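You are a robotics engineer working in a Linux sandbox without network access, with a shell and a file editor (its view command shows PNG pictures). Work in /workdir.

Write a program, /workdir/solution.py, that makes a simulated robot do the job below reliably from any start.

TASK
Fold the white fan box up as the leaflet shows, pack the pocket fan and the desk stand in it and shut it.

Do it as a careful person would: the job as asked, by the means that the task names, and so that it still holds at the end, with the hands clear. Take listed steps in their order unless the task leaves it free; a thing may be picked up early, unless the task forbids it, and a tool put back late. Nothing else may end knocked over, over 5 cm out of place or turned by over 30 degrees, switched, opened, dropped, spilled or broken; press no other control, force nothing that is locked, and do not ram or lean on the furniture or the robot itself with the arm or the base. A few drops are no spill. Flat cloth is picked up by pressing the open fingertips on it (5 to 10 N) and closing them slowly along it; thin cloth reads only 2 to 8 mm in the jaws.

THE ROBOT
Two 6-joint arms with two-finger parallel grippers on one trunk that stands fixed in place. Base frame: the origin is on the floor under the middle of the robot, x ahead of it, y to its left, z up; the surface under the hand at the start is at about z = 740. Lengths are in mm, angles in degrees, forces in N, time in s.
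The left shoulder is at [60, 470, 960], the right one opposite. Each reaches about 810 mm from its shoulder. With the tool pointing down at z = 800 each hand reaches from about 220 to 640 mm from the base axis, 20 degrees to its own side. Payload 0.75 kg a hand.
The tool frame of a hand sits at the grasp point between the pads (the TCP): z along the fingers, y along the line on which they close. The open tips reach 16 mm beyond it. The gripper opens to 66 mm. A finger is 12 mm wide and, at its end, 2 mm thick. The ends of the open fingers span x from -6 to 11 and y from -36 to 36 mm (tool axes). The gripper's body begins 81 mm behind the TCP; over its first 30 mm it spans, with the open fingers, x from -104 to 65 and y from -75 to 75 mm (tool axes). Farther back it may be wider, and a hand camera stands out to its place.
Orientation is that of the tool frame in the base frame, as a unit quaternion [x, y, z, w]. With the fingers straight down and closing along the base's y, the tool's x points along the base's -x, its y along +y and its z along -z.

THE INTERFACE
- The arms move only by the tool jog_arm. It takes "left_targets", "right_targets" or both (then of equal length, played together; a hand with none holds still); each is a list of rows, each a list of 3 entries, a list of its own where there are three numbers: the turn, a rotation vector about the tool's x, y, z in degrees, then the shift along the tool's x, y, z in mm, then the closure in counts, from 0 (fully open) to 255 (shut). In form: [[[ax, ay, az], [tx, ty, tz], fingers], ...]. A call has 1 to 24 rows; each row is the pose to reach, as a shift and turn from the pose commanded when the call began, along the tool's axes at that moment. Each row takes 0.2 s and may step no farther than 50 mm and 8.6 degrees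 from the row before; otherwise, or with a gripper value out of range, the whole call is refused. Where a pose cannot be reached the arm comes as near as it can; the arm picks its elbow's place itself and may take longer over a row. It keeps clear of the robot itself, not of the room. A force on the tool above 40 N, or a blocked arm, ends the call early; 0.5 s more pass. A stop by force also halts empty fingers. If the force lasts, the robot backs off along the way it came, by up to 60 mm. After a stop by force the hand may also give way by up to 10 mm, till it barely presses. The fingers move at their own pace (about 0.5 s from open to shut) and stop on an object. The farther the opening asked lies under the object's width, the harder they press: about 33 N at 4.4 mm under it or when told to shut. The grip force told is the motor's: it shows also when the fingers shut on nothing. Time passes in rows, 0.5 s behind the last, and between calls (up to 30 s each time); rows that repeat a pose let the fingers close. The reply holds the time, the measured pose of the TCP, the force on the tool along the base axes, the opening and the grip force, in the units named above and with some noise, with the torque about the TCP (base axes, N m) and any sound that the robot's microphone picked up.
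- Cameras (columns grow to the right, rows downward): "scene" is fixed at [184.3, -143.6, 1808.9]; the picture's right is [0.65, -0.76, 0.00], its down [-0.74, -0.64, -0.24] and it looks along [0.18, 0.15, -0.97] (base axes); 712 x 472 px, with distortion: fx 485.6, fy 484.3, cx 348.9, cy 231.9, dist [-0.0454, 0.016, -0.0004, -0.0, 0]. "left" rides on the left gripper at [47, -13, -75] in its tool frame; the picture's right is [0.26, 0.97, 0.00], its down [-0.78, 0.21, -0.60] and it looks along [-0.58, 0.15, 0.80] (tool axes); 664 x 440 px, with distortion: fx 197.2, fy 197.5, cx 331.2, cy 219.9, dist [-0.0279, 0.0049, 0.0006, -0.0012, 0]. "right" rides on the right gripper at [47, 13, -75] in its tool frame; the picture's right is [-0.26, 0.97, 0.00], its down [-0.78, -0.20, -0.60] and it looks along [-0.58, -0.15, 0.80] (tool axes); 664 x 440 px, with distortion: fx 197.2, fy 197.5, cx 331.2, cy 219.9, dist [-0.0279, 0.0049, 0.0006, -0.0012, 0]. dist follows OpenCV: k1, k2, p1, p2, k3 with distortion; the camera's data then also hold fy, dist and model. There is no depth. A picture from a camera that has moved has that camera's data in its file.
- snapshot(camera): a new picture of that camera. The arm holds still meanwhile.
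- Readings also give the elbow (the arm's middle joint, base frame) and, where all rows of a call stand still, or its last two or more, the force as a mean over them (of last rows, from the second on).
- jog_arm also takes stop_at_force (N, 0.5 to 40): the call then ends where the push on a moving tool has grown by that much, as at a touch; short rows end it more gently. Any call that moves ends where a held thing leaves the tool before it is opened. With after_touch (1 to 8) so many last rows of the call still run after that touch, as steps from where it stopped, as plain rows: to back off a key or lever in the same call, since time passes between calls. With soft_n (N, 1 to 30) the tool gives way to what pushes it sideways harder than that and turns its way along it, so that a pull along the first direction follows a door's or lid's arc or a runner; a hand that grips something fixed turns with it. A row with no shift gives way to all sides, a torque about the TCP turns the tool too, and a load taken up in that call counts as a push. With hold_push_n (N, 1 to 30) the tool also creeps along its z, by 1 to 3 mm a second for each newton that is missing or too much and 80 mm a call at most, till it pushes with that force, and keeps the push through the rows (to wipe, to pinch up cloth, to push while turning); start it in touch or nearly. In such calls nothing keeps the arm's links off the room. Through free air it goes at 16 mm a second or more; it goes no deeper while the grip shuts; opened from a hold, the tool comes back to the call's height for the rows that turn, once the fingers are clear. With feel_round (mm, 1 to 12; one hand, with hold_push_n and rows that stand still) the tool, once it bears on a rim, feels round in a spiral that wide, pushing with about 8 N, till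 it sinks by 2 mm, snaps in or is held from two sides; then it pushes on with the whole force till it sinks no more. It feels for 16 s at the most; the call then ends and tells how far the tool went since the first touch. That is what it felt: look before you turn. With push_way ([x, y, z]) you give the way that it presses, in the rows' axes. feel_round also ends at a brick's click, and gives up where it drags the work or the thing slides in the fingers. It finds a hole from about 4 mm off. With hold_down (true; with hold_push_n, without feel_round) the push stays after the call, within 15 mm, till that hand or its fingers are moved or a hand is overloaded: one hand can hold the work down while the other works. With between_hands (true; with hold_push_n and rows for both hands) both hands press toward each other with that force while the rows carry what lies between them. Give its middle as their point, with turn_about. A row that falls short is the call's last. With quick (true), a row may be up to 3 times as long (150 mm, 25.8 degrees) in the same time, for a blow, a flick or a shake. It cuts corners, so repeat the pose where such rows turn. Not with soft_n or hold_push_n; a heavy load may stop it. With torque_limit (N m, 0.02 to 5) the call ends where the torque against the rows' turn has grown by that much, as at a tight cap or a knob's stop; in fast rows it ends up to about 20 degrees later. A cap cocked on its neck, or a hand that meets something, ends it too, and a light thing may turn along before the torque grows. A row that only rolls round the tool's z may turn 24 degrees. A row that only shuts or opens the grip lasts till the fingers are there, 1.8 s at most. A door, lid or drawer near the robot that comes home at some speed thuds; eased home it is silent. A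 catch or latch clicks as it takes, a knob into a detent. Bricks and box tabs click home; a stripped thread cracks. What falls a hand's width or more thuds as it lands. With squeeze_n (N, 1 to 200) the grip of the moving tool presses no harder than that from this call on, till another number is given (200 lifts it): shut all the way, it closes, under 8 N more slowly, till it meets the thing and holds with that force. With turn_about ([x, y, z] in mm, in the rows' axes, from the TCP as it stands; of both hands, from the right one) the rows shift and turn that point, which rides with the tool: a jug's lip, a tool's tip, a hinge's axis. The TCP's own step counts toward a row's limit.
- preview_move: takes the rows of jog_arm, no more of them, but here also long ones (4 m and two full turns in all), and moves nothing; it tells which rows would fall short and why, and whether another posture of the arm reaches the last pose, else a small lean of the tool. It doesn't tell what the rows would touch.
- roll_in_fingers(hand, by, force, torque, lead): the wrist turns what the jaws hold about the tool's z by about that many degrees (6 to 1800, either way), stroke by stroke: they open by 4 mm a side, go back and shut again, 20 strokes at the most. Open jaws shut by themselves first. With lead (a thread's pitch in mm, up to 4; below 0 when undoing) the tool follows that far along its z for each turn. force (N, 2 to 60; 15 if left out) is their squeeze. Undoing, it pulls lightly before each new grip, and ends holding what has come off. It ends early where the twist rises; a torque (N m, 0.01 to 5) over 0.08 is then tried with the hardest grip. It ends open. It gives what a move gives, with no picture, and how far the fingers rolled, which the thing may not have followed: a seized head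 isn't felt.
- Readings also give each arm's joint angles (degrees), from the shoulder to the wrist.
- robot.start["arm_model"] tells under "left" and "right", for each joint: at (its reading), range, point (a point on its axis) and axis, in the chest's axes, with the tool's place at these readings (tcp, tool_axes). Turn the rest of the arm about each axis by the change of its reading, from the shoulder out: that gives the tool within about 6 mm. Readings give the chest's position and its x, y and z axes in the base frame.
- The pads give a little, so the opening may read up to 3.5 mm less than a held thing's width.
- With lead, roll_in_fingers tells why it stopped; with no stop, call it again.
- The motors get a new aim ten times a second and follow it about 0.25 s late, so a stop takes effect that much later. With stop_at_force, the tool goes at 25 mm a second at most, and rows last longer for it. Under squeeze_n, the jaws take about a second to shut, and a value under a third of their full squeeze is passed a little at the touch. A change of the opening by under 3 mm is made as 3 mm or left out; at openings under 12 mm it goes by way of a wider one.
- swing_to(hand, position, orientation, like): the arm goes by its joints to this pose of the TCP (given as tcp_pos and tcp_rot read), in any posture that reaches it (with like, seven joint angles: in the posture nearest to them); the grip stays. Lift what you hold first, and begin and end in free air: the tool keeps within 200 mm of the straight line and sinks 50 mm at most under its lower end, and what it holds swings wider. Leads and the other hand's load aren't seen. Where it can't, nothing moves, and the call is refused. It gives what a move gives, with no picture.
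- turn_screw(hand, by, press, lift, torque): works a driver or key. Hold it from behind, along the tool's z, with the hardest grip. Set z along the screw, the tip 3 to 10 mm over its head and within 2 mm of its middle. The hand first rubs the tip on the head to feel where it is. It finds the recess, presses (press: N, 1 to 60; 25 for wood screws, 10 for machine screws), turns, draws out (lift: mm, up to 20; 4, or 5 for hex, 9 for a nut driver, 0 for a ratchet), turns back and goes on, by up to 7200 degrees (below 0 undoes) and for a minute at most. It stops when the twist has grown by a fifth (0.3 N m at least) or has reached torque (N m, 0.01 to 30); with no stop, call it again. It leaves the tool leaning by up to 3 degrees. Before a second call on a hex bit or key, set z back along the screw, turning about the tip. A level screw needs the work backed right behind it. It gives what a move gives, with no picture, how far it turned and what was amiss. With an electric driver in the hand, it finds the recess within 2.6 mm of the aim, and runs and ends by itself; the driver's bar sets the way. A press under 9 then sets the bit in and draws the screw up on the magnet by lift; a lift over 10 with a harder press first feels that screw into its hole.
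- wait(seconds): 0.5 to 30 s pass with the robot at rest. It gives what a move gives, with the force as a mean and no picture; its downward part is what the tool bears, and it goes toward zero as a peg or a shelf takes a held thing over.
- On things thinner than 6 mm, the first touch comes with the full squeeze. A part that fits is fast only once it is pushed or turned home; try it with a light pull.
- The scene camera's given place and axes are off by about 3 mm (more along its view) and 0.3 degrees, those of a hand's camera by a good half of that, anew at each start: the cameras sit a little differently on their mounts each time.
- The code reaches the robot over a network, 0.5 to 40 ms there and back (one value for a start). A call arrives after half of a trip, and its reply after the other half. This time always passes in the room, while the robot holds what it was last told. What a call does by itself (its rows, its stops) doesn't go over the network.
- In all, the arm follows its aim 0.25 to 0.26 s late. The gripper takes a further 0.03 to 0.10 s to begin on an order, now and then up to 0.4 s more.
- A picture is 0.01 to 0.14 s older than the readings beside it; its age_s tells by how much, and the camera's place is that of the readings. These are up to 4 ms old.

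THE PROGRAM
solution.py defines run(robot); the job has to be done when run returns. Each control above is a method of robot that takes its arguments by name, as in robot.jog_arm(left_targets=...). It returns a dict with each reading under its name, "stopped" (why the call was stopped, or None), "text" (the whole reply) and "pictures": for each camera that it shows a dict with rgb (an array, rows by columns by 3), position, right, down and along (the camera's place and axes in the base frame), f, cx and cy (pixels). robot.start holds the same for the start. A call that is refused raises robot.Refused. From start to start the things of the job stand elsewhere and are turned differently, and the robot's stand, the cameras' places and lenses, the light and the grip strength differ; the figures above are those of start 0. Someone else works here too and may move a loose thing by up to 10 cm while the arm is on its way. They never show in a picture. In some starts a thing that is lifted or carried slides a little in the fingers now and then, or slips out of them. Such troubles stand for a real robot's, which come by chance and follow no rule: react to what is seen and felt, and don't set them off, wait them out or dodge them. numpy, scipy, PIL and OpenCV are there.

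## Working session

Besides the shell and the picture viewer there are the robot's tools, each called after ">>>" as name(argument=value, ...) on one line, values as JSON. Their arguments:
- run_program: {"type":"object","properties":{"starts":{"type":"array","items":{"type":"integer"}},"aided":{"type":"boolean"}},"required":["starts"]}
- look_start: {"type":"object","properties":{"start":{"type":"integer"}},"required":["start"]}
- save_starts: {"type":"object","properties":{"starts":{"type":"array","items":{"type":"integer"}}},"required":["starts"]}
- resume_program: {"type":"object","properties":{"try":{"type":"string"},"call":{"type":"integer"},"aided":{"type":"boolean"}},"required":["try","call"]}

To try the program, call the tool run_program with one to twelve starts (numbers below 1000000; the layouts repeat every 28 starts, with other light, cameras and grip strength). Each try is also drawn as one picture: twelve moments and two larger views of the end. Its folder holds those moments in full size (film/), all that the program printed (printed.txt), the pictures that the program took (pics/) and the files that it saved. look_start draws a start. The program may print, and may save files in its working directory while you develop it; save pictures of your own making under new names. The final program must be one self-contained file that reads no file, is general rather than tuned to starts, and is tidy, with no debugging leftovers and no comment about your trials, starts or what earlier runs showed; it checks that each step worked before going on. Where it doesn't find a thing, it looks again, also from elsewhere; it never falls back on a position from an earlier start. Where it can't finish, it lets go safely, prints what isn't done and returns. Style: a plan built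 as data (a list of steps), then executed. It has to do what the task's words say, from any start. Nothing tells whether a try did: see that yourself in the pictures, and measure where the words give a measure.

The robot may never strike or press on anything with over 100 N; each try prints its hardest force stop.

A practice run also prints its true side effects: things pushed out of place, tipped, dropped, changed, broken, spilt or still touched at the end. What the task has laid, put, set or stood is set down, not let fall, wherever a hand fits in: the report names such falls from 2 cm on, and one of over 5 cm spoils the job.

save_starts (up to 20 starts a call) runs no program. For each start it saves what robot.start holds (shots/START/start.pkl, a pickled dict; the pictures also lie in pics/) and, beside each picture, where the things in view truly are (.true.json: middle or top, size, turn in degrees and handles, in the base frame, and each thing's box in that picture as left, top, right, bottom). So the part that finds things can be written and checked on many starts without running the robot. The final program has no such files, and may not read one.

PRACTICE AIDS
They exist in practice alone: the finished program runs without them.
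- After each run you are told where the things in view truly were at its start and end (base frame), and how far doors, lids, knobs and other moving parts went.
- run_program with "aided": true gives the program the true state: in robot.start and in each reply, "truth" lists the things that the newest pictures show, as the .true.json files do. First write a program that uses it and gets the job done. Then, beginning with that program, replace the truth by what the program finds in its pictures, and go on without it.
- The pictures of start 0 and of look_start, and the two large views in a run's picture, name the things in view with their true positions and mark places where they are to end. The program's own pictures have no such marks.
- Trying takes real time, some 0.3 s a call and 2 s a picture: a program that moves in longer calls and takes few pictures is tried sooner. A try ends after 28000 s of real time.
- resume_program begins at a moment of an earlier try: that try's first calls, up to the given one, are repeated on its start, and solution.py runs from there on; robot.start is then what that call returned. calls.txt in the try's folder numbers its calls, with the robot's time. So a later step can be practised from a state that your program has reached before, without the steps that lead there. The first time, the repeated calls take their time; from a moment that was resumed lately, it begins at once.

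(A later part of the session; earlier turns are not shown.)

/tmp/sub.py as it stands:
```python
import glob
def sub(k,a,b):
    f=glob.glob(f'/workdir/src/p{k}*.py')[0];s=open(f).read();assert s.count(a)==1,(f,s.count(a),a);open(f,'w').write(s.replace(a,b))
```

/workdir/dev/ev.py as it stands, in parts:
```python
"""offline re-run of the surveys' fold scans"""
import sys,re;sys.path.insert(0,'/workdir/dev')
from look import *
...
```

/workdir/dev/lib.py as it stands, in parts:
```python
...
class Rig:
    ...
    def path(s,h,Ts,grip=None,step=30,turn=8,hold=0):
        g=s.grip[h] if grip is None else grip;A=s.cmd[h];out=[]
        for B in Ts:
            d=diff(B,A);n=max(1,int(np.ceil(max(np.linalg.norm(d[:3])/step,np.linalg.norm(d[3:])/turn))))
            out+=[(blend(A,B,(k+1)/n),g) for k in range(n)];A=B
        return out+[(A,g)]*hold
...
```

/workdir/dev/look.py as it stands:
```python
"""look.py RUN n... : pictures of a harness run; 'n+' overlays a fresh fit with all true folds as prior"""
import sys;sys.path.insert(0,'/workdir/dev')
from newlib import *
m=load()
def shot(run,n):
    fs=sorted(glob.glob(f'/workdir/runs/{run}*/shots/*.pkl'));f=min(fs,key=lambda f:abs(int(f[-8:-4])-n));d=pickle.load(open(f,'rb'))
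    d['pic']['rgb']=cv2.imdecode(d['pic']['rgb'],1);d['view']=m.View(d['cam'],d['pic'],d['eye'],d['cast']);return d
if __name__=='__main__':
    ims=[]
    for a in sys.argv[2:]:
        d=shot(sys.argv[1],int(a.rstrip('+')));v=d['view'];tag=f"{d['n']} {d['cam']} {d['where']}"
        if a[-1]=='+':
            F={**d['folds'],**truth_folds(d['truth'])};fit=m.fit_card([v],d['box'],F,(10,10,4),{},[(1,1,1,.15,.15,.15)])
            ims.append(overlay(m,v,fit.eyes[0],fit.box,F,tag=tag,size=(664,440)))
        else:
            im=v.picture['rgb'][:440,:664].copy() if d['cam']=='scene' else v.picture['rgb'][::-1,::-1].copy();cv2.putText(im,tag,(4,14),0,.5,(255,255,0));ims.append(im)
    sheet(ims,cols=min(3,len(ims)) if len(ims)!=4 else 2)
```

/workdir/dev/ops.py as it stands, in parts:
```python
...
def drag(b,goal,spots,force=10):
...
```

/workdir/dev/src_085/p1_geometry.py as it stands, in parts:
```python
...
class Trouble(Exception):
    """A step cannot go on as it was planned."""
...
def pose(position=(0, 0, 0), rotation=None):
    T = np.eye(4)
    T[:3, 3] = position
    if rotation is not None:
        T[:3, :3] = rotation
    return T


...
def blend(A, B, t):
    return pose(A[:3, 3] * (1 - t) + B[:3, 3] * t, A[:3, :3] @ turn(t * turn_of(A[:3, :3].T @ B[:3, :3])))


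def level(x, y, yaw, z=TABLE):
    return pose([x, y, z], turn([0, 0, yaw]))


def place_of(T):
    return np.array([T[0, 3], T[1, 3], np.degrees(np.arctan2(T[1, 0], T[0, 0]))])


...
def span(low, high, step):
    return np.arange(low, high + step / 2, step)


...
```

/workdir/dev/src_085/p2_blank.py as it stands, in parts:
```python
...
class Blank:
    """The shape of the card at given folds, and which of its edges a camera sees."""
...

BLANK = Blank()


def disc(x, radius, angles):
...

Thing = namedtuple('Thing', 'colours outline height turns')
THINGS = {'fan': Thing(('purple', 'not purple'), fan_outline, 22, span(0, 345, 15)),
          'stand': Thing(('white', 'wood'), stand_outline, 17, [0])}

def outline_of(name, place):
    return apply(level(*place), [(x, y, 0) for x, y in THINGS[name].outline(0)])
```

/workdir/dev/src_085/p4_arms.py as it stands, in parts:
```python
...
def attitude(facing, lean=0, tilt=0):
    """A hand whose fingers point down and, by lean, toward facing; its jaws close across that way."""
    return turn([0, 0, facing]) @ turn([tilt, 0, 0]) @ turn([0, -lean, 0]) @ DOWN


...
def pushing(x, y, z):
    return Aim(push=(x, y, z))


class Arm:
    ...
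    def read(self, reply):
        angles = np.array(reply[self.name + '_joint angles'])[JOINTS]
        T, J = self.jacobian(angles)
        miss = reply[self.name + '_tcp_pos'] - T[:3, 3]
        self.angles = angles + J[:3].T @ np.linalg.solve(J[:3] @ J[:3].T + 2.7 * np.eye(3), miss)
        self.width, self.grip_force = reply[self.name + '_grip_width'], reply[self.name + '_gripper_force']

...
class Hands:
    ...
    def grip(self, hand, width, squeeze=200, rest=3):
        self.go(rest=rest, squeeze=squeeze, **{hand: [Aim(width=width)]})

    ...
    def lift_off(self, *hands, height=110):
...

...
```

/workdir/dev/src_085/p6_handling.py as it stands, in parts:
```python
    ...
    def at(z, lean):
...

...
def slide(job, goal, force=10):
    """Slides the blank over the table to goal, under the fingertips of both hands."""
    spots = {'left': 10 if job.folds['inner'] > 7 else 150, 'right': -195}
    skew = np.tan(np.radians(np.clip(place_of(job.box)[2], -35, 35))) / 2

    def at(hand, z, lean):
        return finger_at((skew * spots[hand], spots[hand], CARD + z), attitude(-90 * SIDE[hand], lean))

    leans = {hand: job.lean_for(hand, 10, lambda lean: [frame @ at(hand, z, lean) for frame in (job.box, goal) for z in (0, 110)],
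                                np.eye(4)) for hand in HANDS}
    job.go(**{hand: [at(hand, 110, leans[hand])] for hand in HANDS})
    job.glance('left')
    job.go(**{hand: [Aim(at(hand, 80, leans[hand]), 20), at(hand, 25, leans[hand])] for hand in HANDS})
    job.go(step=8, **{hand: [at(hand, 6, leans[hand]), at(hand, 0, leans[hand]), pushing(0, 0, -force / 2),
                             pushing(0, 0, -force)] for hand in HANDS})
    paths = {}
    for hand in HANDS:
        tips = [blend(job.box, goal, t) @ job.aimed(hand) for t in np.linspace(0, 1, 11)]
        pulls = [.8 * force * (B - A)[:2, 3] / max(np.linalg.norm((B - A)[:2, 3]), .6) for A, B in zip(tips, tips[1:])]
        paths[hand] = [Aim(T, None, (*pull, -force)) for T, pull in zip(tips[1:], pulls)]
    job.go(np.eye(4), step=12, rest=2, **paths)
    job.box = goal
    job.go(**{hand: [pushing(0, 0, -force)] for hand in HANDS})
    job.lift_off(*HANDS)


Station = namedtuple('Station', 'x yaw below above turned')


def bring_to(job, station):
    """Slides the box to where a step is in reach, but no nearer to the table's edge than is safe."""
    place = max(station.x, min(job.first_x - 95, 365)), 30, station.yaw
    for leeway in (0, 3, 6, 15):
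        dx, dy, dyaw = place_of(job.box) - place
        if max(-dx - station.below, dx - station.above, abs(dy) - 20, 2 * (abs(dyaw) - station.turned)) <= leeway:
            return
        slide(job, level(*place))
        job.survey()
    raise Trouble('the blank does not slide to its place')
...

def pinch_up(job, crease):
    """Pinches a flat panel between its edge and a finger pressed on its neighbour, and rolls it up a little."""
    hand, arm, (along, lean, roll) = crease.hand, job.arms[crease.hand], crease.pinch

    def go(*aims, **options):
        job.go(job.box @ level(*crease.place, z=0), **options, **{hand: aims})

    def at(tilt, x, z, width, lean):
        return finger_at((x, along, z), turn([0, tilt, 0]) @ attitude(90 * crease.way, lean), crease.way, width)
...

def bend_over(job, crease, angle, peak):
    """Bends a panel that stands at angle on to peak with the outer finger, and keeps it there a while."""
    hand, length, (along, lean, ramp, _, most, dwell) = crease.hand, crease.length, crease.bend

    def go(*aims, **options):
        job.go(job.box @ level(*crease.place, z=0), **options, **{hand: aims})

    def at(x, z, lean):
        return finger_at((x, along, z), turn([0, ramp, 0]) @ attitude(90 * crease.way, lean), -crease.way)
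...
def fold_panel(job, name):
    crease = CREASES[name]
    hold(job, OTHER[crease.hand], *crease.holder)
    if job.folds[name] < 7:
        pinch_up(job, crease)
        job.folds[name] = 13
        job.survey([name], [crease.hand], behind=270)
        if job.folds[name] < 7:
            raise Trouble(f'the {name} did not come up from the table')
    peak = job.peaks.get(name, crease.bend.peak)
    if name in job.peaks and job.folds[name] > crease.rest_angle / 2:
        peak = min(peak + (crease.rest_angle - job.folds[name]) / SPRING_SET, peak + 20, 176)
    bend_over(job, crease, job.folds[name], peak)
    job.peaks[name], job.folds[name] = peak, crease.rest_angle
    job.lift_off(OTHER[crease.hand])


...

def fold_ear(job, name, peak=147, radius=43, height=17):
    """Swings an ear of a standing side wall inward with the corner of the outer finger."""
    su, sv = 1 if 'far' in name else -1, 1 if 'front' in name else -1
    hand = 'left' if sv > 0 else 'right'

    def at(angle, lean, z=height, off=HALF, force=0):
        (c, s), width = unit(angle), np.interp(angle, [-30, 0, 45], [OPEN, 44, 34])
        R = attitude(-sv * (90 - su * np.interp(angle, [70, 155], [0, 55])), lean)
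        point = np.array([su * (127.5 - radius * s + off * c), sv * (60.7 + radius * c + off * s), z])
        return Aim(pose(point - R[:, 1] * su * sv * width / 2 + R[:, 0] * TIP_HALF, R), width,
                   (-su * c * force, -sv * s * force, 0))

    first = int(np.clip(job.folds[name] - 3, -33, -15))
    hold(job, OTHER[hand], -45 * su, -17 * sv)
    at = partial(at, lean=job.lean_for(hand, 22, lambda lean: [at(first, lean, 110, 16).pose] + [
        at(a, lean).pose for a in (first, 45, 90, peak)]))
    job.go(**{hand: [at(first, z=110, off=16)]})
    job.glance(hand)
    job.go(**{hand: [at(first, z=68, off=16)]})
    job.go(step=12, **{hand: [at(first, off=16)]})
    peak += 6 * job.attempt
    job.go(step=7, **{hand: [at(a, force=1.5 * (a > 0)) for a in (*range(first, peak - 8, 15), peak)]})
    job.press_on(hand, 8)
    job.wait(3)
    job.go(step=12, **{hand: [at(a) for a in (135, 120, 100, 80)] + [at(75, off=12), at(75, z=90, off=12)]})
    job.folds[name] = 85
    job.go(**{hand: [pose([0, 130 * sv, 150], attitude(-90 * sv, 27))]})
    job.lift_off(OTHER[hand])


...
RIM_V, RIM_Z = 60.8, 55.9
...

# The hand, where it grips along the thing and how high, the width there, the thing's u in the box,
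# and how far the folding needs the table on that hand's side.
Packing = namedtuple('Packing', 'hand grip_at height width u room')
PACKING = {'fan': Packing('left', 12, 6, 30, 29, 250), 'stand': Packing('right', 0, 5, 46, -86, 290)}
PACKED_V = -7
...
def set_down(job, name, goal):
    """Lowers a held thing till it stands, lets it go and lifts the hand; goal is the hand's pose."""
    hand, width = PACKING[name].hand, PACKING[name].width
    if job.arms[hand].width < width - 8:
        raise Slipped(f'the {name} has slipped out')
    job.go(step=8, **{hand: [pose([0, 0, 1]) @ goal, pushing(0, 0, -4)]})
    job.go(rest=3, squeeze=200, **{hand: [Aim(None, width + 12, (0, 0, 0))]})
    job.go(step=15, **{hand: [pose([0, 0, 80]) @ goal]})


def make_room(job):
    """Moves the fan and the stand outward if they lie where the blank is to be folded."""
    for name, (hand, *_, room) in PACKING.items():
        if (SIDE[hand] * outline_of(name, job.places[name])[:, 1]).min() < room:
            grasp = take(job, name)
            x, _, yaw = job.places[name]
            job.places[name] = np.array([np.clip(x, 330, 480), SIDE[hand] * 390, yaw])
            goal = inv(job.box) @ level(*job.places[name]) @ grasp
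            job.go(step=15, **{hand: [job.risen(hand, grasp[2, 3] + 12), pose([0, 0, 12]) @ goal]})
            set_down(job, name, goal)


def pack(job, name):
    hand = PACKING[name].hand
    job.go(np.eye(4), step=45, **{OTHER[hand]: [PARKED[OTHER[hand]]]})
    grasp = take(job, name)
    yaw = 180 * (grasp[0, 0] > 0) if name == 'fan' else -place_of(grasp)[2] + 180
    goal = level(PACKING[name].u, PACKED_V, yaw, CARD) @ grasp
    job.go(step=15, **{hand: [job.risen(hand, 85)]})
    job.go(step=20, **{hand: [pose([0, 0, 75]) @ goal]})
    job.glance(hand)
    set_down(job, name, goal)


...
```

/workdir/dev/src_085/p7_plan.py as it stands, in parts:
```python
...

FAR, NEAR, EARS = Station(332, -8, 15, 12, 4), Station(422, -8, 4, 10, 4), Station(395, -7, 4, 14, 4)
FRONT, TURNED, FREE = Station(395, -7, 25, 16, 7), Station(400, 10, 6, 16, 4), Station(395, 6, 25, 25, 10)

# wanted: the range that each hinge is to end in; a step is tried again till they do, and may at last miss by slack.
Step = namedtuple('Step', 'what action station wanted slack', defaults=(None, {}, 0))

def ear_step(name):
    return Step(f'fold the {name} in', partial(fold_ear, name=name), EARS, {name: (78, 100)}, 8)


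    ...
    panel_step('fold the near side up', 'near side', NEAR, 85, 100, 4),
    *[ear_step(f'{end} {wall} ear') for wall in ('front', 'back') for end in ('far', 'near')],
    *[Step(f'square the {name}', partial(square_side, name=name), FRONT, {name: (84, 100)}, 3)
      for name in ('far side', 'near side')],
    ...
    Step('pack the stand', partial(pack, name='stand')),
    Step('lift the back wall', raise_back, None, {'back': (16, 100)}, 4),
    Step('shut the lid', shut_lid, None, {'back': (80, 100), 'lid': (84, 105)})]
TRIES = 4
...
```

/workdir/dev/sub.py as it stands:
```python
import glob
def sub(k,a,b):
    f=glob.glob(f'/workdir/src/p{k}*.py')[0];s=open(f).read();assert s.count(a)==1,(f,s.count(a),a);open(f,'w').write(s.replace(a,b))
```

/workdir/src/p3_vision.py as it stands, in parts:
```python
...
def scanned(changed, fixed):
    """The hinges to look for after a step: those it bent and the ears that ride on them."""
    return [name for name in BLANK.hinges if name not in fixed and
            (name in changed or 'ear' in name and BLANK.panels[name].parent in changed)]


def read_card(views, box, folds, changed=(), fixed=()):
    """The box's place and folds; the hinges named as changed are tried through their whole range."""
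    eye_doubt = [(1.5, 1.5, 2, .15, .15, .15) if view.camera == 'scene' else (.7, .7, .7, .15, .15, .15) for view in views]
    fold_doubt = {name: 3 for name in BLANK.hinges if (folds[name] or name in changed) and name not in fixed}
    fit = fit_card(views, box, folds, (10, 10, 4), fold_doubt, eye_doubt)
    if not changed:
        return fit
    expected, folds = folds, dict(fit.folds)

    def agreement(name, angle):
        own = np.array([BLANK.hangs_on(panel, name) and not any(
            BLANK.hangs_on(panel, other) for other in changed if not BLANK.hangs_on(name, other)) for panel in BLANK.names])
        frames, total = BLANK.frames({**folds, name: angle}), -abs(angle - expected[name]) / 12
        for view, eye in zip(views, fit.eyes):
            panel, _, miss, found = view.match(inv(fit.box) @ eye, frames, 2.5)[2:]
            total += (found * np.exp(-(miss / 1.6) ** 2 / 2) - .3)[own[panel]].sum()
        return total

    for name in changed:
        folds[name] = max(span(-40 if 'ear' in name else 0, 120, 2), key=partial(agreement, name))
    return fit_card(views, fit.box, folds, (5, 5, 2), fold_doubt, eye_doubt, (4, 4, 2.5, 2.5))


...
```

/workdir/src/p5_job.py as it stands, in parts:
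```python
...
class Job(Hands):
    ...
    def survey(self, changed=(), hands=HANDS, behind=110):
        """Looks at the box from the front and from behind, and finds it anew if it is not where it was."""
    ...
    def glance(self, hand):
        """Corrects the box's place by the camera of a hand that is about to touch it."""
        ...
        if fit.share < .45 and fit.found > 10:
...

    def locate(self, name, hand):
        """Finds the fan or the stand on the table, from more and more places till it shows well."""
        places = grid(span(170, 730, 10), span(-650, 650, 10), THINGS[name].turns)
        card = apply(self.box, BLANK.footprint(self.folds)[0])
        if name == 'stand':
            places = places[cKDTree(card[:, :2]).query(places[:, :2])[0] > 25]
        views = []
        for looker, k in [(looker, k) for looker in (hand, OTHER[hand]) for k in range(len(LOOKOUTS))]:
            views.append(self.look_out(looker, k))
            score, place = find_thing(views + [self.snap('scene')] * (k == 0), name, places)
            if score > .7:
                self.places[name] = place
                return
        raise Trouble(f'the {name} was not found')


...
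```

```bash
cd /workdir; grep -h find runs/085*/out.txt runs/08[34]*/out.txt | cut -c1-120 | head -60
```

```text
0 == 0 find the blank, the fan and the stand
32 find fan 2 0.76 442,215,-9 true 446,211,-7
35 find stand 2 0.93 584,-439,0 true 584,-444,8
42 find fan 2 0.76 442,215,-9 true 446,211,-7
44 find fan 1 0.80 442,216,-7 true 446,211,-7
619 find fan 2 0.68 441,391,-7 true 447,386,-7
622 find fan 2 0.72 442,392,-7 true 447,386,-7
624 find fan 1 0.75 442,390,-7 true 447,386,-7
637 find fan 3 0.76 430,29,5 true 431,23,5
645 find stand 2 0.91 584,-439,0 true 584,-444,8
647 find stand 1 0.96 590,-434,0 true 584,-444,8
0 == 0 find the blank, the fan and the stand
32 find fan 2 0.90 442,418,18 true 448,418,18
35 find stand 2 0.89 616,-257,0 true 614,-264,168
42 find stand 2 0.88 614,-258,0 true 614,-264,168
44 find stand 1 1.00 615,-257,0 true 614,-264,168
0 == 0 find the blank, the fan and the stand
32 find fan 2 0.78 419,350,263 true 412,351,-97
35 find stand 2 0.97 415,-345,0 true 410,-344,-180
693 find fan 2 0.77 420,349,264 true 412,351,-97
695 find fan 1 0.92 420,349,264 true 412,351,-97
708 find fan 3 0.70 420,23,6 true 414,25,6
716 find stand 2 0.95 415,-345,0 true 410,-344,-180
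718 find stand 1 1.00 413,-346,0 true 410,-344,-180
0 == 0 find the blank, the fan and the stand
32 find fan 2 0.73 554,347,129 true 554,352,129
35 find stand 2 0.94 402,-327,0 true 405,-326,-73
693 find fan 2 0.88 326,397,43 true 329,394,43
695 find fan 1 0.76 335,403,41 true 329,394,43
712 find stand 2 1.00 467,-387,0 true 469,-392,-125
714 find stand 1 0.96 470,-389,0 true 469,-392,-125
730 find stand 2 0.99 394,-337,0 true 396,-338,-125
732 find stand 1 1.00 398,-335,0 true 396,-338,-125
```

```bash
cd /workdir; ulimit -v 2500000; export OMP_NUM_THREADS=1; grep -n "" runs/084*/out.txt | grep -E ":(78[0-9]|79[0-5]) " | grep -v ' \. ' | cut -c1-200; python3 dev/look.py 084 792+ 793+ 794+
```

```text
239:794 survey  398.9,30.5,7.2 d -5.5,5.0,0.2 n469 s0.81 err -0.1,3.5,0.2 inner=90/87 back*=85/88 lid*=92/95 Ffe=82/90 Nfe=84/90 Nbe=86/90
240:794 == DONE
```

View /tmp/m.png

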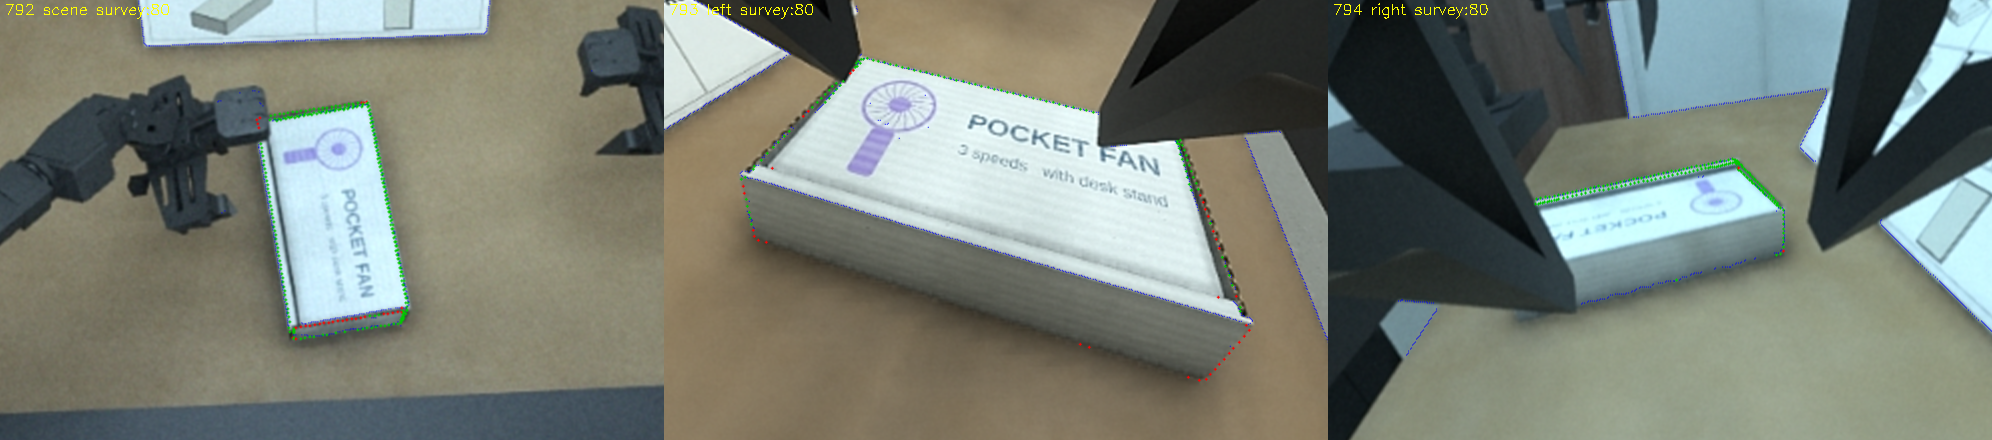

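```bash
cd /workdir; grep -hE "slide:(3[3-9]|4[0-9])|survey" runs/085_start22/out.txt | head -8 | cut -c1-220; echo; grep -hE " slide:" runs/085_start3/out.txt | head -12 | cut -c1-220
```

```text
36 . survey:78 l:-1.8,110.3,170.0 e0.4,0.8,0.0 w66 p0,0,0 F-9,0,-2 r:-0.9,-109.5,170.1 e1.3,1.0,0.1 w66 p0,0,0 F-6,-7,-1 | 445,54,741,-13
39 survey  443.2,56.9,-12.3 d 0.9,0.1,-0.1 n646 s0.95 err -1.8,2.9,0.7
52 . survey:78 l:-1.2,109.0,170.5 e1.9,-0.3,0.5 w66 p0,0,0 F-7,2,0 r:-2.8,-111.8,167.6 e0.4,-1.1,-2.4 w64 p0,0,0 F-5,-7,-1 | 445,54,741,-13
55 survey  443.1,56.3,-12.3 d -0.0,-0.7,-0.1 n641 s0.94 err -1.9,2.3,0.7
60 . slide:35 l:-115.7,103.8,4.1 e-3.0,3.9,0.5 w21 p-7,-3,-10 F8,0,7 r:-51.1,-237.0,3.9 e-0.7,-5.4,0.3 w20 p-7,-4,-10 F7,6,8 | 363,32,742,-9
61 . slide:37 l:-18.7,149.3,4.1 e-2.3,4.2,0.4 w20 p0,0,-10 F1,1,9 r:20.3,-195.3,3.9 e-1.0,-5.2,0.3 w20 p0,0,-10 F0,-0,2 | 363,32,742,-9
62 . slide:38 l:-15.5,143.3,111.3 e0.9,-1.8,1.3 w20 p0,0,0 F1,-1,-4 r:21.8,-189.6,111.4 e0.6,0.5,1.4 w20 p0,0,0 F1,0,-5 | 363,32,742,-9
63 . survey:78 l:1.7,110.0,169.8 e1.7,-0.0,-0.2 w66 p0,0,0 F-6,3,1 r:2.4,-111.1,170.0 e2.4,-1.1,0.0 w66 p0,0,0 F-4,-6,0 | 363,32,742,-9

44 . slide:25 l:-8.9,145.6,112.1 e0.4,0.5,-1.6 w66 p0,0,0 F0,0,3 r:11.8,-190.5,111.7 e-0.4,-0.5,-2.0 w66 p0,0,0 F-0,0,2 | 313,-4,741,-7
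46 . slide:27 l:-9.8,146.2,26.5 e-0.5,1.1,-2.2 w20 p0,0,0 F1,-0,4 r:12.0,-191.0,26.3 e-0.2,-0.9,-2.4 w20 p0,0,0 F1,1,4 | 313,-4,741,-7
47 . slide:28 l:-9.7,146.5,3.2 e-0.3,1.4,-0.4 w20 p0,0,-10 F-0,2,25 r:11.3,-191.5,3.2 e-0.9,-1.4,-0.5 w20 p0,0,-10 F-2,-1,20 | 313,-4,742,-7
48 . slide:35 l:0.7,184.8,3.5 e-1.5,2.3,-0.2 w21 p2,8,-10 F3,-6,6 r:21.4,-152.1,3.1 e3.8,0.9,-0.6 w20 p1,8,-10 F-5,-10,14 | 328,31,742,-7
49 . slide:37 l:-11.0,147.5,3.5 e-1.6,2.4,-0.1 w21 p0,0,-10 F4,-4,5 r:15.9,-189.3,3.1 e3.8,0.8,-0.6 w20 p0,0,-10 F-1,-1,13 | 328,31,742,-7
50 . slide:38 l:-8.8,143.5,111.5 e0.6,-1.6,1.5 w20 p0,0,0 F1,-2,-6 r:13.2,-188.8,111.1 e1.1,1.2,1.1 w20 p0,0,0 F0,0,-6 | 327,31,742,-7
97 . slide:25 l:-9.3,144.7,112.0 e-0.5,-0.4,-1.7 w66 p0,0,0 F-0,0,2 r:10.1,-191.2,113.1 e-1.3,-1.2,-0.5 w66 p0,0,0 F1,0,2 | 327,32,742,-7
99 . slide:27 l:-9.5,147.3,27.9 e-0.7,2.3,-0.8 w20 p0,0,0 F1,-1,4 r:11.4,-191.0,26.8 e-0.0,-0.9,-1.9 w20 p0,0,0 F1,2,2 | 327,32,742,-7
100 . slide:28 l:-9.1,147.1,3.6 e-0.3,2.0,-0.1 w20 p0,0,-10 F-5,4,18 r:11.1,-190.6,3.1 e-0.3,-0.5,-0.6 w20 p0,0,-10 F0,-0,20 | 327,32,742,-7
101 . slide:35 l:87.0,156.5,3.5 e3.5,0.2,-0.2 w20 p8,1,-10 F-10,3,12 r:97.1,-177.3,2.8 e2.1,2.0,-0.9 w20 p8,1,-10 F-10,-7,14 | 411,34,742,-8
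102 . slide:37 l:-5.3,145.6,3.5 e3.5,0.5,-0.1 w20 p0,0,-10 F-2,2,13 r:13.4,-188.1,2.8 e2.0,2.0,-0.9 w20 p0,0,-10 F3,2,16 | 411,34,742,-8
103 . slide:38 l:-7.3,144.5,110.9 e1.5,-0.7,0.9 w20 p0,0,0 F2,0,-4 r:11.8,-189.0,110.5 e0.4,1.1,0.5 w20 p0,0,0 F1,-0,-6 | 411,34,742,-8
```

```bash
cd /workdir; grep -n "== " runs/085_start3/out.txt | tail -3; dev/v 085_start3 735 778 | grep -v ">>" | cut -c1-200
```

```text
649:712 == 18 pack the stand
666:731 == 19 lift the back wall
685:751 == 20 shut the lid
## runs/085_start3
735 . hold:12 l:-9.5,59.1,59.2 e0.5,0.5,0.4 w30 p0,0,-18 F-2,2,21 | 389,28,741,6
736 . raise_back:436 r:-112.6,-207.6,112.7 e0.8,-0.7,0.6 w64 p0,0,0 F7,4,-3 | 389,28,741,6
737 glance right 396.3,27.8,5.8 d -0.3,-0.2,-0.8 n167 s0.81 err 7.3,-0.2,-0.2
738 . raise_back:438 r:-119.8,-201.9,55.4 e-2.1,-2.2,-1.7 w28 p0,0,0 F1,1,3 | 389,28,741,6
739 . raise_back:439 r:-121.9,-161.7,15.4 e-1.1,-1.8,-1.5 w28 p0,0,0 F-5,-2,4 | 389,28,741,6
740 . raise_back:440 r:-120.2,-160.7,15.7 e0.6,-0.8,-1.2 w2 p0,0,0 F-2,-3,3 | 389,28,741,6 Nw=94
741 . raise_back:441 r:-120.7,-136.6,68.1 e0.1,-46.1,-26.7 w2 p-0,2,1 F-5,-9,-1 | 389,28,744,6 tilt2 back=28 lid=5 Ns=90
742 . raise_back:441 r:-120.8,-92.9,95.4 e0.0,-2.3,0.6 w2 p-0,2,1 F-8,-15,-0 | 389,28,744,6 tilt2 back=61 lid=2 Nbe=88
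743 . raise_back:442 | 390,28,744,6 tilt2
744 . raise_back:443 r:-121.1,-132.5,69.7 e-0.3,0.7,0.1 w2 p0,0,0 F6,7,-4 | 390,28,742,6 tilt1 back=35
745 . raise_back:444 r:-121.8,-132.9,69.7 e-1.0,0.3,0.1 w28 p0,0,0 F6,7,-3 | 389,28,742,6 back=28 lid=0
746 . raise_back:445 r:-116.5,-126.2,157.3 e-1.5,0.3,0.0 w28 p0,0,0 F-3,-4,-3 | 389,28,742,6
747 . raise_back:447 l:-10.0,58.4,123.1 e0.6,-0.2,3.1 w30 p0,0,0 F1,0,-5 | 389,28,741,6
748 . survey:78 l:0.8,109.9,173.5 e0.8,-0.1,3.5 w66 p0,0,0 F1,-1,-4 r:-0.4,-271.7,169.9 e-0.4,-1.6,-0.1 w66 p0,0,0 F-7,-2,-0 | 389,28,741,6
751 survey  396.0,24.4,6.0 d -0.6,-3.3,0.2 n628 s0.73 err 7.0,-3.6,0.0 rim=90/94 inner=90/85 back*=26/28 Ffe=84/90 Nfe=83/90 Nbe=82/86
751 == 20 shut the lid
752 . hold:9 l:-10.8,60.0,169.3 e-0.8,1.4,0.5 w66 p0,0,0 F1,1,3 | 389,28,741,6
753 glance left 397.4,27.7,6.1 d 1.7,3.1,0.1 n110 s0.56 err 8.4,-0.3,0.1
754 . hold:11 l:-12.0,59.5,82.5 e-2.0,0.9,-1.3 w30 p0,0,0 F-1,2,3 | 389,28,741,6
755 . hold:12 l:-10.4,57.3,59.1 e-0.4,-1.3,0.4 w30 p0,0,-18 F-2,1,22 | 389,28,741,6
756 . shut_lid:476 r:-10.2,-212.4,51.2 e-0.2,1.2,-1.4 w40 p0,0,0 F-6,-2,3 | 389,28,741,6
757 . shut_lid:477 r:-8.6,-68.1,108.9 e1.4,-3.0,-0.5 w40 p-0,2,0 F-6,-5,3 | 389,35,745,6 tilt3 back=82 rim=95 lid=6 Fbe=89 fan@[414  32 757]6 tilt3 stand@[309  21 755]167 tilt3
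758 . shut_lid:478 r:-2.4,-32.5,89.3 e7.6,-8.8,-2.4 w40 p-0,3,-3 F-6,-10,6 | 389,35,744,6 tilt2 back=90 lid=37 Nbe=90
759 . shut_lid:479 l:-10.0,59.4,149.6 e0.0,-0.7,2.0 w40 p0,0,0 F-4,5,1 | 376,110,741,6 back=61 lid=18 Nbe=88 fan@[403  92 754]6 stand@[296  83 751]168
760 . shut_lid:483 l:-9.8,56.9,131.9 e0.2,-0.0,2.0 w40 p0,0,0 F1,1,3 r:-11.4,-23.1,87.0 e-1.4,0.6,-4.7 w40 p-0,1,-4 F-4,-4,3 | 376,110,741,6
761 . shut_lid:483 l:-11.7,54.5,117.6 e-1.7,0.2,-0.9 w40 p-0,-2,-1 F-3,4,3 r:-10.6,-22.5,87.9 e-0.6,1.2,-3.9 w40 p0,3,-2 F-3,-3,1 | 376,111,742,6
762 . shut_lid:483 l:-10.8,46.8,115.6 e-0.8,-3.8,3.4 w40 p0,-5,-0 F-4,5,2 r:-10.5,-21.5,89.5 e-0.5,2.2,-2.3 w40 p1,4,-1 F-5,-4,2 | 376,112,741,6
763 . shut_lid:483 l:-10.7,42.0,112.3 e-0.7,-4.7,4.4 w40 p1,-6,-1 F-3,4,3 r:-10.6,-20.5,90.3 e-0.6,3.2,-1.5 w40 p1,6,-0 F-3,-2,1 | 375,114,741,6 fan@[402  96 754]6 stand@[295  87 751]168
764 . shut_lid:483 l:-11.5,40.2,106.3 e-1.5,-4.0,3.1 w40 p1,-6,-3 F-3,4,2 r:-9.0,-18.8,92.2 e1.0,4.3,1.2 w40 p1,5,0 F-1,-1,1 | 375,116,742,6
765 . shut_lid:483 l:-11.5,40.0,100.7 e-1.5,-2.0,1.2 w40 p1,-5,-4 F-4,5,3 r:-9.5,-19.1,91.8 e0.5,3.4,1.4 w40 p1,4,-0 F-6,-5,2 | 375,116,741,6
766 . shut_lid:483 l:-11.5,41.6,95.7 e-1.5,-1.2,0.3 w40 p2,-5,-4 F1,-0,4 r:-9.4,-19.0,91.5 e0.6,2.4,2.4 w40 p0,3,-1 F-3,-3,4 | 375,116,741,6
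767 . shut_lid:483 l:-10.5,44.9,87.6 e-0.5,-0.8,-0.4 w40 p2,-5,-4 F0,-1,3 r:-10.5,-18.3,85.8 e-0.5,1.0,-0.5 w40 p0,3,-1 F-4,-4,3 | 375,116,741,6
768 . shut_lid:483 l:-9.7,48.1,79.7 e0.2,-0.4,-0.7 w40 p2,-4,-4 F1,-0,3 r:-10.0,-17.8,82.4 e-0.0,-0.5,-0.9 w40 p0,2,-1 F-6,-5,2 | 375,116,742,6
769 . shut_lid:483 l:-10.1,49.7,73.1 e-0.1,-1.5,0.4 w40 p2,-4,-4 F1,-1,3 r:-10.1,-15.6,79.6 e-0.1,-0.1,-0.7 w40 p0,3,-1 F-6,-5,3 | 375,118,742,6 fan@[402 100 754]6 stand@[295  91 751]169
770 . shut_lid:483 l:-10.3,52.2,64.0 e-0.4,-1.2,-0.9 w40 p2,-4,-4 F0,-1,2 r:-9.8,-14.1,77.4 e0.3,-0.2,0.2 w40 p1,3,-1 F-6,-5,3 | 375,119,742,6
771 . shut_lid:483 l:-9.1,53.4,56.7 e0.9,-1.6,-0.1 w40 p2,-3,-4 F1,0,4 r:-10.2,-13.1,73.7 e-0.2,-0.6,-0.1 w40 p0,3,-1 F-6,-5,3 | 375,119,741,6
772 . shut_lid:485 l:-10.1,109.3,102.4 e-0.1,-0.7,2.5 w40 p0,0,0 F5,-4,-6 r:-12.0,-15.5,64.7 e-2.0,-3.0,-9.2 w40 p0,0,-5 F-2,-2,2 | 375,120,741,6 back=56 Fbe=88
773 . shut_lid:486 r:-12.6,-15.3,43.7 e-2.6,-6.3,-13.8 w40 p0,0,-8 F-7,-6,3 | 375,120,741,6 back=51 lid=16
774 . shut_lid:487 r:-15.8,-20.1,29.1 e-5.8,-11.2,-28.4 w40 p0,0,-18 F-1,-2,4 | 374,124,741,6 back=45 lid=17 flap=71 fan@[401 105 754]5 stand@[294  97 751]168
775 . shut_lid:488 r:-10.2,-8.2,151.0 e-0.2,0.7,1.0 w40 p0,0,0 F-1,-0,-5 | 372,143,741,6 back=60 flap=53 fan@[399 123 754]6 stand@[293 114 751]169
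776 . shut_lid:490 | 372,143,741,6
777 . survey:78 l:0.8,110.0,171.3 e0.8,0.1,1.2 w66 p0,0,0 F-4,3,1 r:0.1,-269.2,171.7 e0.1,0.8,1.7 w66 p0,0,0 F8,1,-2 | 372,143,741,6 back=41 lid=14
```

```bash
cd /workdir; cat > /tmp/e.py <<'E'
import sys;sys.path.insert(0,'/workdir/dev')
from sub import sub
sub(3,"'ear' in name and BLANK.panels","name in EARS and BLANK.panels")
sub(3,"span(-40 if 'ear' in name else 0, 120, 2)","span(-40 if name in EARS else 0, 120, 2)")
sub(2,"BLANK = Blank()\n","BLANK = Blank()\nEARS = [f'{end} {wall} ear' for wall in ('front', 'back') for end in ('far', 'near')]\n")
sub(2,"Thing = namedtuple('Thing', 'colours outline height turns')","Thing = namedtuple('Thing', 'colours outline height turns clear_score')")
sub(2,"span(0, 345, 15)),\n","span(0, 345, 15), .6),\n")
sub(2,"stand_outline, 17, [0])}","stand_outline, 17, [0], .7)}")
sub(5,"if score > .7:","if score > THINGS[name].clear_score:")
sub(7,"FAR, NEAR, EARS = Station(332, -8, 15, 12, 4), Station(422, -8, 4, 10, 4), Station(395, -7, 4, 14, 4)\nFRONT, TURNED, FREE = Station(395, -7, 25, 16, 7), Station(400, 10, 6, 16, 4), Station(395, 6, 25, 25, 10)\n\n","")
sub(7,"""def ear_step(name):
    return Step(f'fold the {name} in', partial(fold_ear, name=name), EARS, {name: (78, 100)}, 8)
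""","""def ear_step(name, peak, low):
    return Step(f'fold the {name} in', partial(fold_ear, name=name, peak=peak), MIDDLE, {name: (low, 105)}, 5)
""")
sub(7,"    *[ear_step(f'{end} {wall} ear') for wall in ('front', 'back') for end in ('far', 'near')],\n",
"    *[ear_step(name, 150, 78) for name in EARS[:2]],\n    *[ear_step(name, 159, 85) for name in EARS[2:]],\n")
sub(6,"def fold_ear(job, name, peak=147, radius=43, height=17):","def fold_ear(job, name, peak, radius=43, height=17):")
sub(6,"peak += 6 * job.attempt","peak += 4 * job.attempt")
sub(6,'''Station = namedtuple('Station', 'x yaw below above turned')


def bring_to(job, station):
    """Slides the box to where a step is in reach, but no nearer to the table's edge than is safe."""
    place = max(station.x, min(job.first_x - 95, 365)), 30, station.yaw
    for leeway in (0, 3, 6, 15):
        dx, dy, dyaw = place_of(job.box) - place
        if max(-dx - station.below, dx - station.above, abs(dy) - 20, 2 * (abs(dyaw) - station.turned)) <= leeway:
            return
        slide(job, level(*place))
''','''def drag(job, goal):
    """Draws the box over the table to goal by its rolled front wall."""
    grasp = pose([0, RIM_V, RIM_Z - 22], attitude(0, 10))
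    job.go(left=[Aim(pose([0, 0, 110]) @ grasp, OPEN)])
    job.glance('left')
    job.go(left=[Aim(pose([0, 0, 45]) @ grasp, 32)])
    job.go(step=10, left=[grasp])
    job.grip('left', 0, squeeze=20, rest=5)
    job.box = goal
    job.go(step=12, swing=3, rest=2, left=[grasp])
    job.grip('left', 32)
    job.lift_off('left')


# Where the box is to stand for a step, and by how much it may lie nearer, farther or turned.
Station = namedtuple('Station', 'x yaw nearer farther turned')
FAR, NEAR, MIDDLE = Station(332, -8, 15, 12, 4), Station(422, -8, 4, 10, 4), Station(395, -7, 4, 14, 4)
FRONT, TURNED, FREE = Station(395, -7, 25, 16, 7), Station(400, 10, 6, 16, 4), Station(395, 6, 25, 25, 10)


def place_for(job, station):
    """A station's place; it moves out and to the left where the table may begin too far from the robot."""
    x = max(station.x, min(job.first_x - 95, 365))
    return x, 30 + 2 * (x - station.x), station.yaw


def bring_to(job, station):
    place = place_for(job, station)
    for leeway in (0, 3, 6, 15):
        dx, dy, dyaw = place_of(job.box) - place
        if max(-dx - station.nearer, dx - station.farther, abs(dy) - 20, 2 * (abs(dyaw) - station.turned)) <= leeway:
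            return
        (drag if 'front' in job.fixed else slide)(job, level(*place))
''')
sub(6,'''    spots = {'left': 10 if''','''    beyond = blend(job.box, goal, 1.08)
    spots = {'left': 10 if''')
sub(6,"for frame in (job.box, goal) for z","for frame in (job.box, beyond) for z")
sub(6,"tips = [blend(job.box, goal, t) @","tips = [blend(job.box, beyond, t) @")
sub(6,'''    job.box = goal
    job.go(**{hand: [pushing(0, 0, -force)] for hand in HANDS})
    job.lift_off(*HANDS)
''','''    job.box = goal
    job.go(**{hand: [pushing(0, 0, -force)] for hand in HANDS})
    job.lift_off(*HANDS)
''')
sub(6,'''        if (SIDE[hand] * outline_of(name, job.places[name])[:, 1]).min() < room:''',
'''        if (SIDE[hand] * outline_of(name, job.places[name])[:, 1]).min() < room + (hand == 'left') * place_for(job, FAR)[1]:''')
sub(6,"Packing('left', 12, 6, 30, 29, 250)","Packing('left', 12, 6, 30, 29, 220)")
# pinch
sub(6,"def pinch_up(job, crease):","def pinch_up(job, crease, slant):")
s=open('/workdir/src/p6_handling.py').read();a=s.index('def pinch_up');b=s.index('def bend_over')
t=s[a:b].replace('at(2.5,','at(slant,')
t=t.replace("go(Aim(at(slant, x, CARD, width), None, (0, 0, -12)), pushing(0, 0, -20))","go(Aim(at(slant, x, CARD + 1.5, width), None, (0, 0, -10)), Aim(at(slant, x, CARD, width), None, (0, 0, -15)),\n           pushing(0, 0, -20))")
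open('/workdir/src/p6_handling.py','w').write(s[:a]+t+s[b:])
sub(6,'''    if job.folds[name] < 7:
        pinch_up(job, crease)
        job.folds[name] = 13
        job.survey([name], [crease.hand], behind=270)
        if job.folds[name] < 7:
            raise Trouble(f'the {name} did not come up from the table')
''','''    for slant in (2.5, 3.1, 2, 3.6):
        if job.folds[name] < 7:
            pinch_up(job, crease, slant)
            job.folds[name] = 12
            job.survey([name], [crease.hand], behind=270)
    if job.folds[name] < 7:
        raise Trouble(f'the {name} did not come up from the table')
''')
# packing
sub(6,"'hand grip_at height width u room')","'hand grip_at height width u v room')")
sub(6,"Packing('left', 12, 6, 30, 29, 220), 'stand': Packing('right', 0, 5, 46, -86, 290)}\nPACKED_V = -7\n","Packing('left', 12, 6, 30, 29, -7, 220), 'stand': Packing('right', 0, 5, 46, -86, -1, 290)}\n")
sub(6,"level(PACKING[name].u, PACKED_V, yaw, CARD)","level(PACKING[name].u, PACKING[name].v, yaw, CARD)")
sub(6,"Aim(None, width + 12, (0, 0, 0))","Aim(None, width + 9, (0, 0, 0))")
sub(6,"the thing's u in the box","the thing's place in the box")
sub(7,"Step('lift the back wall', raise_back, None,","Step('lift the back wall', raise_back, FREE,")
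sub(7,"Step('shut the lid', shut_lid, None,","Step('shut the lid', shut_lid, FREE,")
E
python3 /tmp/e.py; X='^[0-9]+ (glance|find|survey)' dev/v 085_start5 | tail -12; ls runs/08[2-5]*/state{19,20}.pkl
```

```text
## runs/085_start5
0 == 0 find the blank, the fan and the stand
29 cal True -1.2,-0.2,-0.2,3.9,1.2,-1.7 0.4,-0.1,0.5,-1.2,-0.4,0.6
39 == 1 make room for the blank
43 == 2 fold the far side up
180 !! FAILED the far side stands at 79 degrees
runs/084_start21/state19.pkl
runs/084_start21/state20.pkl
runs/085_start16/state19.pkl
runs/085_start3/state19.pkl
runs/085_start3/state20.pkl
```

```bash
cd /workdir; dev/v 085_start5 | tail -14; dev/v 085_start5 58 80 | grep -v ">>" | cut -c1-170
```

```text
39 sv n717 s0.95 err -1.3,-1.2,0.4
39 == 1 make room for the blank
43 sv n714 s0.95 err -1.6,-1.3,0.4
43 == 2 fold the far side up
54 sv n594 s0.89 err -1.4,-2.2,-0.3
76 sv n347 s0.79 err -1.3,-2.2,0.2 Fs*=15/14
98 sv n440 s0.80 err -1.0,-1.9,0.4 Fs*=120/90 Ffe=-1/-22 Fbe=-2/-22
102 sv n433 s0.80 err -1.7,-1.9,0.4 Fs*=120/90 Ffe=-1/-22 Fbe=-2/-22
126 sv n436 s0.79 err -1.5,-1.9,0.4 Fs*=120/90 Ffe=-1/-22 Fbe=-3/-22
130 sv n443 s0.80 err -1.9,-2.0,0.4 Fs*=120/90 Ffe=-1/-22 Fbe=-3/-22
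153 sv n637 s0.89 err -1.2,-1.6,-0.5 Fs*=79/78
157 sv n632 s0.89 err -1.8,-1.5,-0.5 Fs*=79/78
180 sv n640 s0.89 err -1.1,-2.1,-0.4 Fs*=79/78
180 !! FAILED the far side stands at 79 degrees
## runs/085_start5
58 . hold:12 r:-43.9,-12.6,5.0 e1.1,0.1,-0.3 w6 p0,0,-22 F-1,-7,29 | 341,34,741,-7
59 . pinch_up:85 l:151.2,28.0,94.4 e-1.5,-2.5,-1.2 w66 p0,0,0 F-11,6,0 | 341,34,741,-7
60 glance left 339.4,31.7,-7.4 d 0.4,-0.2,-0.1 n109 s0.95 err -1.6,-2.3,-0.4
61 . pinch_up:87 l:151.9,28.7,25.5 e-0.8,-1.8,-0.1 w66 p0,0,0 F1,-1,3 | 341,34,741,-7
62 . pinch_up:88 l:151.5,29.1,9.7 e-1.2,-1.4,-0.9 w66 p0,0,0 F-6,3,2 | 341,34,741,-7
63 . pinch_up:89 l:152.6,28.9,9.7 e-0.1,-1.6,-1.0 w66 p0,0,0 F11,-7,-4 | 341,34,741,-7
64 . pinch_up:89 l:150.7,29.5,9.8 e-2.1,-1.0,-0.8 w66 p0,0,0 F5,-3,-4 | 341,34,741,-7
65 . pinch_up:89 l:152.3,29.3,10.0 e-0.4,-1.2,-0.7 w66 p0,0,0 F7,-3,-4 | 341,34,741,-7
66 . pinch_up:90 l:154.0,30.3,3.6 e1.3,-0.2,0.1 w66 p0,0,-6 F-1,0,8 | 341,34,741,-7
67 . pinch_up:91 l:152.9,29.8,3.4 e0.1,-0.7,-0.0 w54 p-3,-0,-6 F5,-2,11 | 341,34,741,-7
68 . pinch_up:95 l:152.9,30.0,3.4 e0.0,-0.5,-0.3 w54 p0,0,-20 F-10,6,23 | 341,34,741,-7
69 . pinch_up:96 l:154.7,30.1,3.2 e1.8,-0.3,-0.5 w50 p0,0,-20 F5,-3,23 | 341,34,741,-7
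70 . pinch_up:97 l:147.7,33.3,17.1 e-0.4,2.8,-1.1 w50 p-2,-0,-20 F12,-6,12 | 341,35,741,-7 Fs=32
71 . pinch_up:98 | 341,36,741,-7
72 . pinch_up:99 l:152.9,33.0,12.4 e1.6,2.6,0.5 w47 p0,0,0 F-7,4,3 | 341,36,741,-7 Fs=17
73 . pinch_up:102 l:151.9,31.1,74.3 e1.2,0.6,2.2 w66 p0,0,0 F-10,6,2 | 341,36,741,-7 Fs=14
74 . survey:78 l:-1.1,109.6,173.2 e-1.1,-0.4,3.2 w66 p0,0,0 F8,-5,-2 | 341,36,741,-7
76 survey  339.7,33.8,-6.8 d 0.0,2.1,0.5 n347 s0.79 err -1.3,-2.2,0.2 Fs*=15/14
77 . bend_over:129 l:156.9,29.7,101.8 e-0.2,-1.0,0.9 w66 p0,0,0 F-11,7,0 | 341,36,741,-7
78 glance left 339.6,32.5,-6.8 d 0.1,-1.3,0.0 n105 s0.94 err -1.4,-3.5,0.2
79 . bend_over:131 l:157.8,32.4,26.5 e0.6,1.8,0.1 w66 p0,0,0 F1,-0,4 | 341,36,741,-7
80 . bend_over:132 l:159.7,31.2,9.8 e2.5,0.5,1.4 w66 p0,0,0 F-10,7,4 | 341,36,741,-7
```

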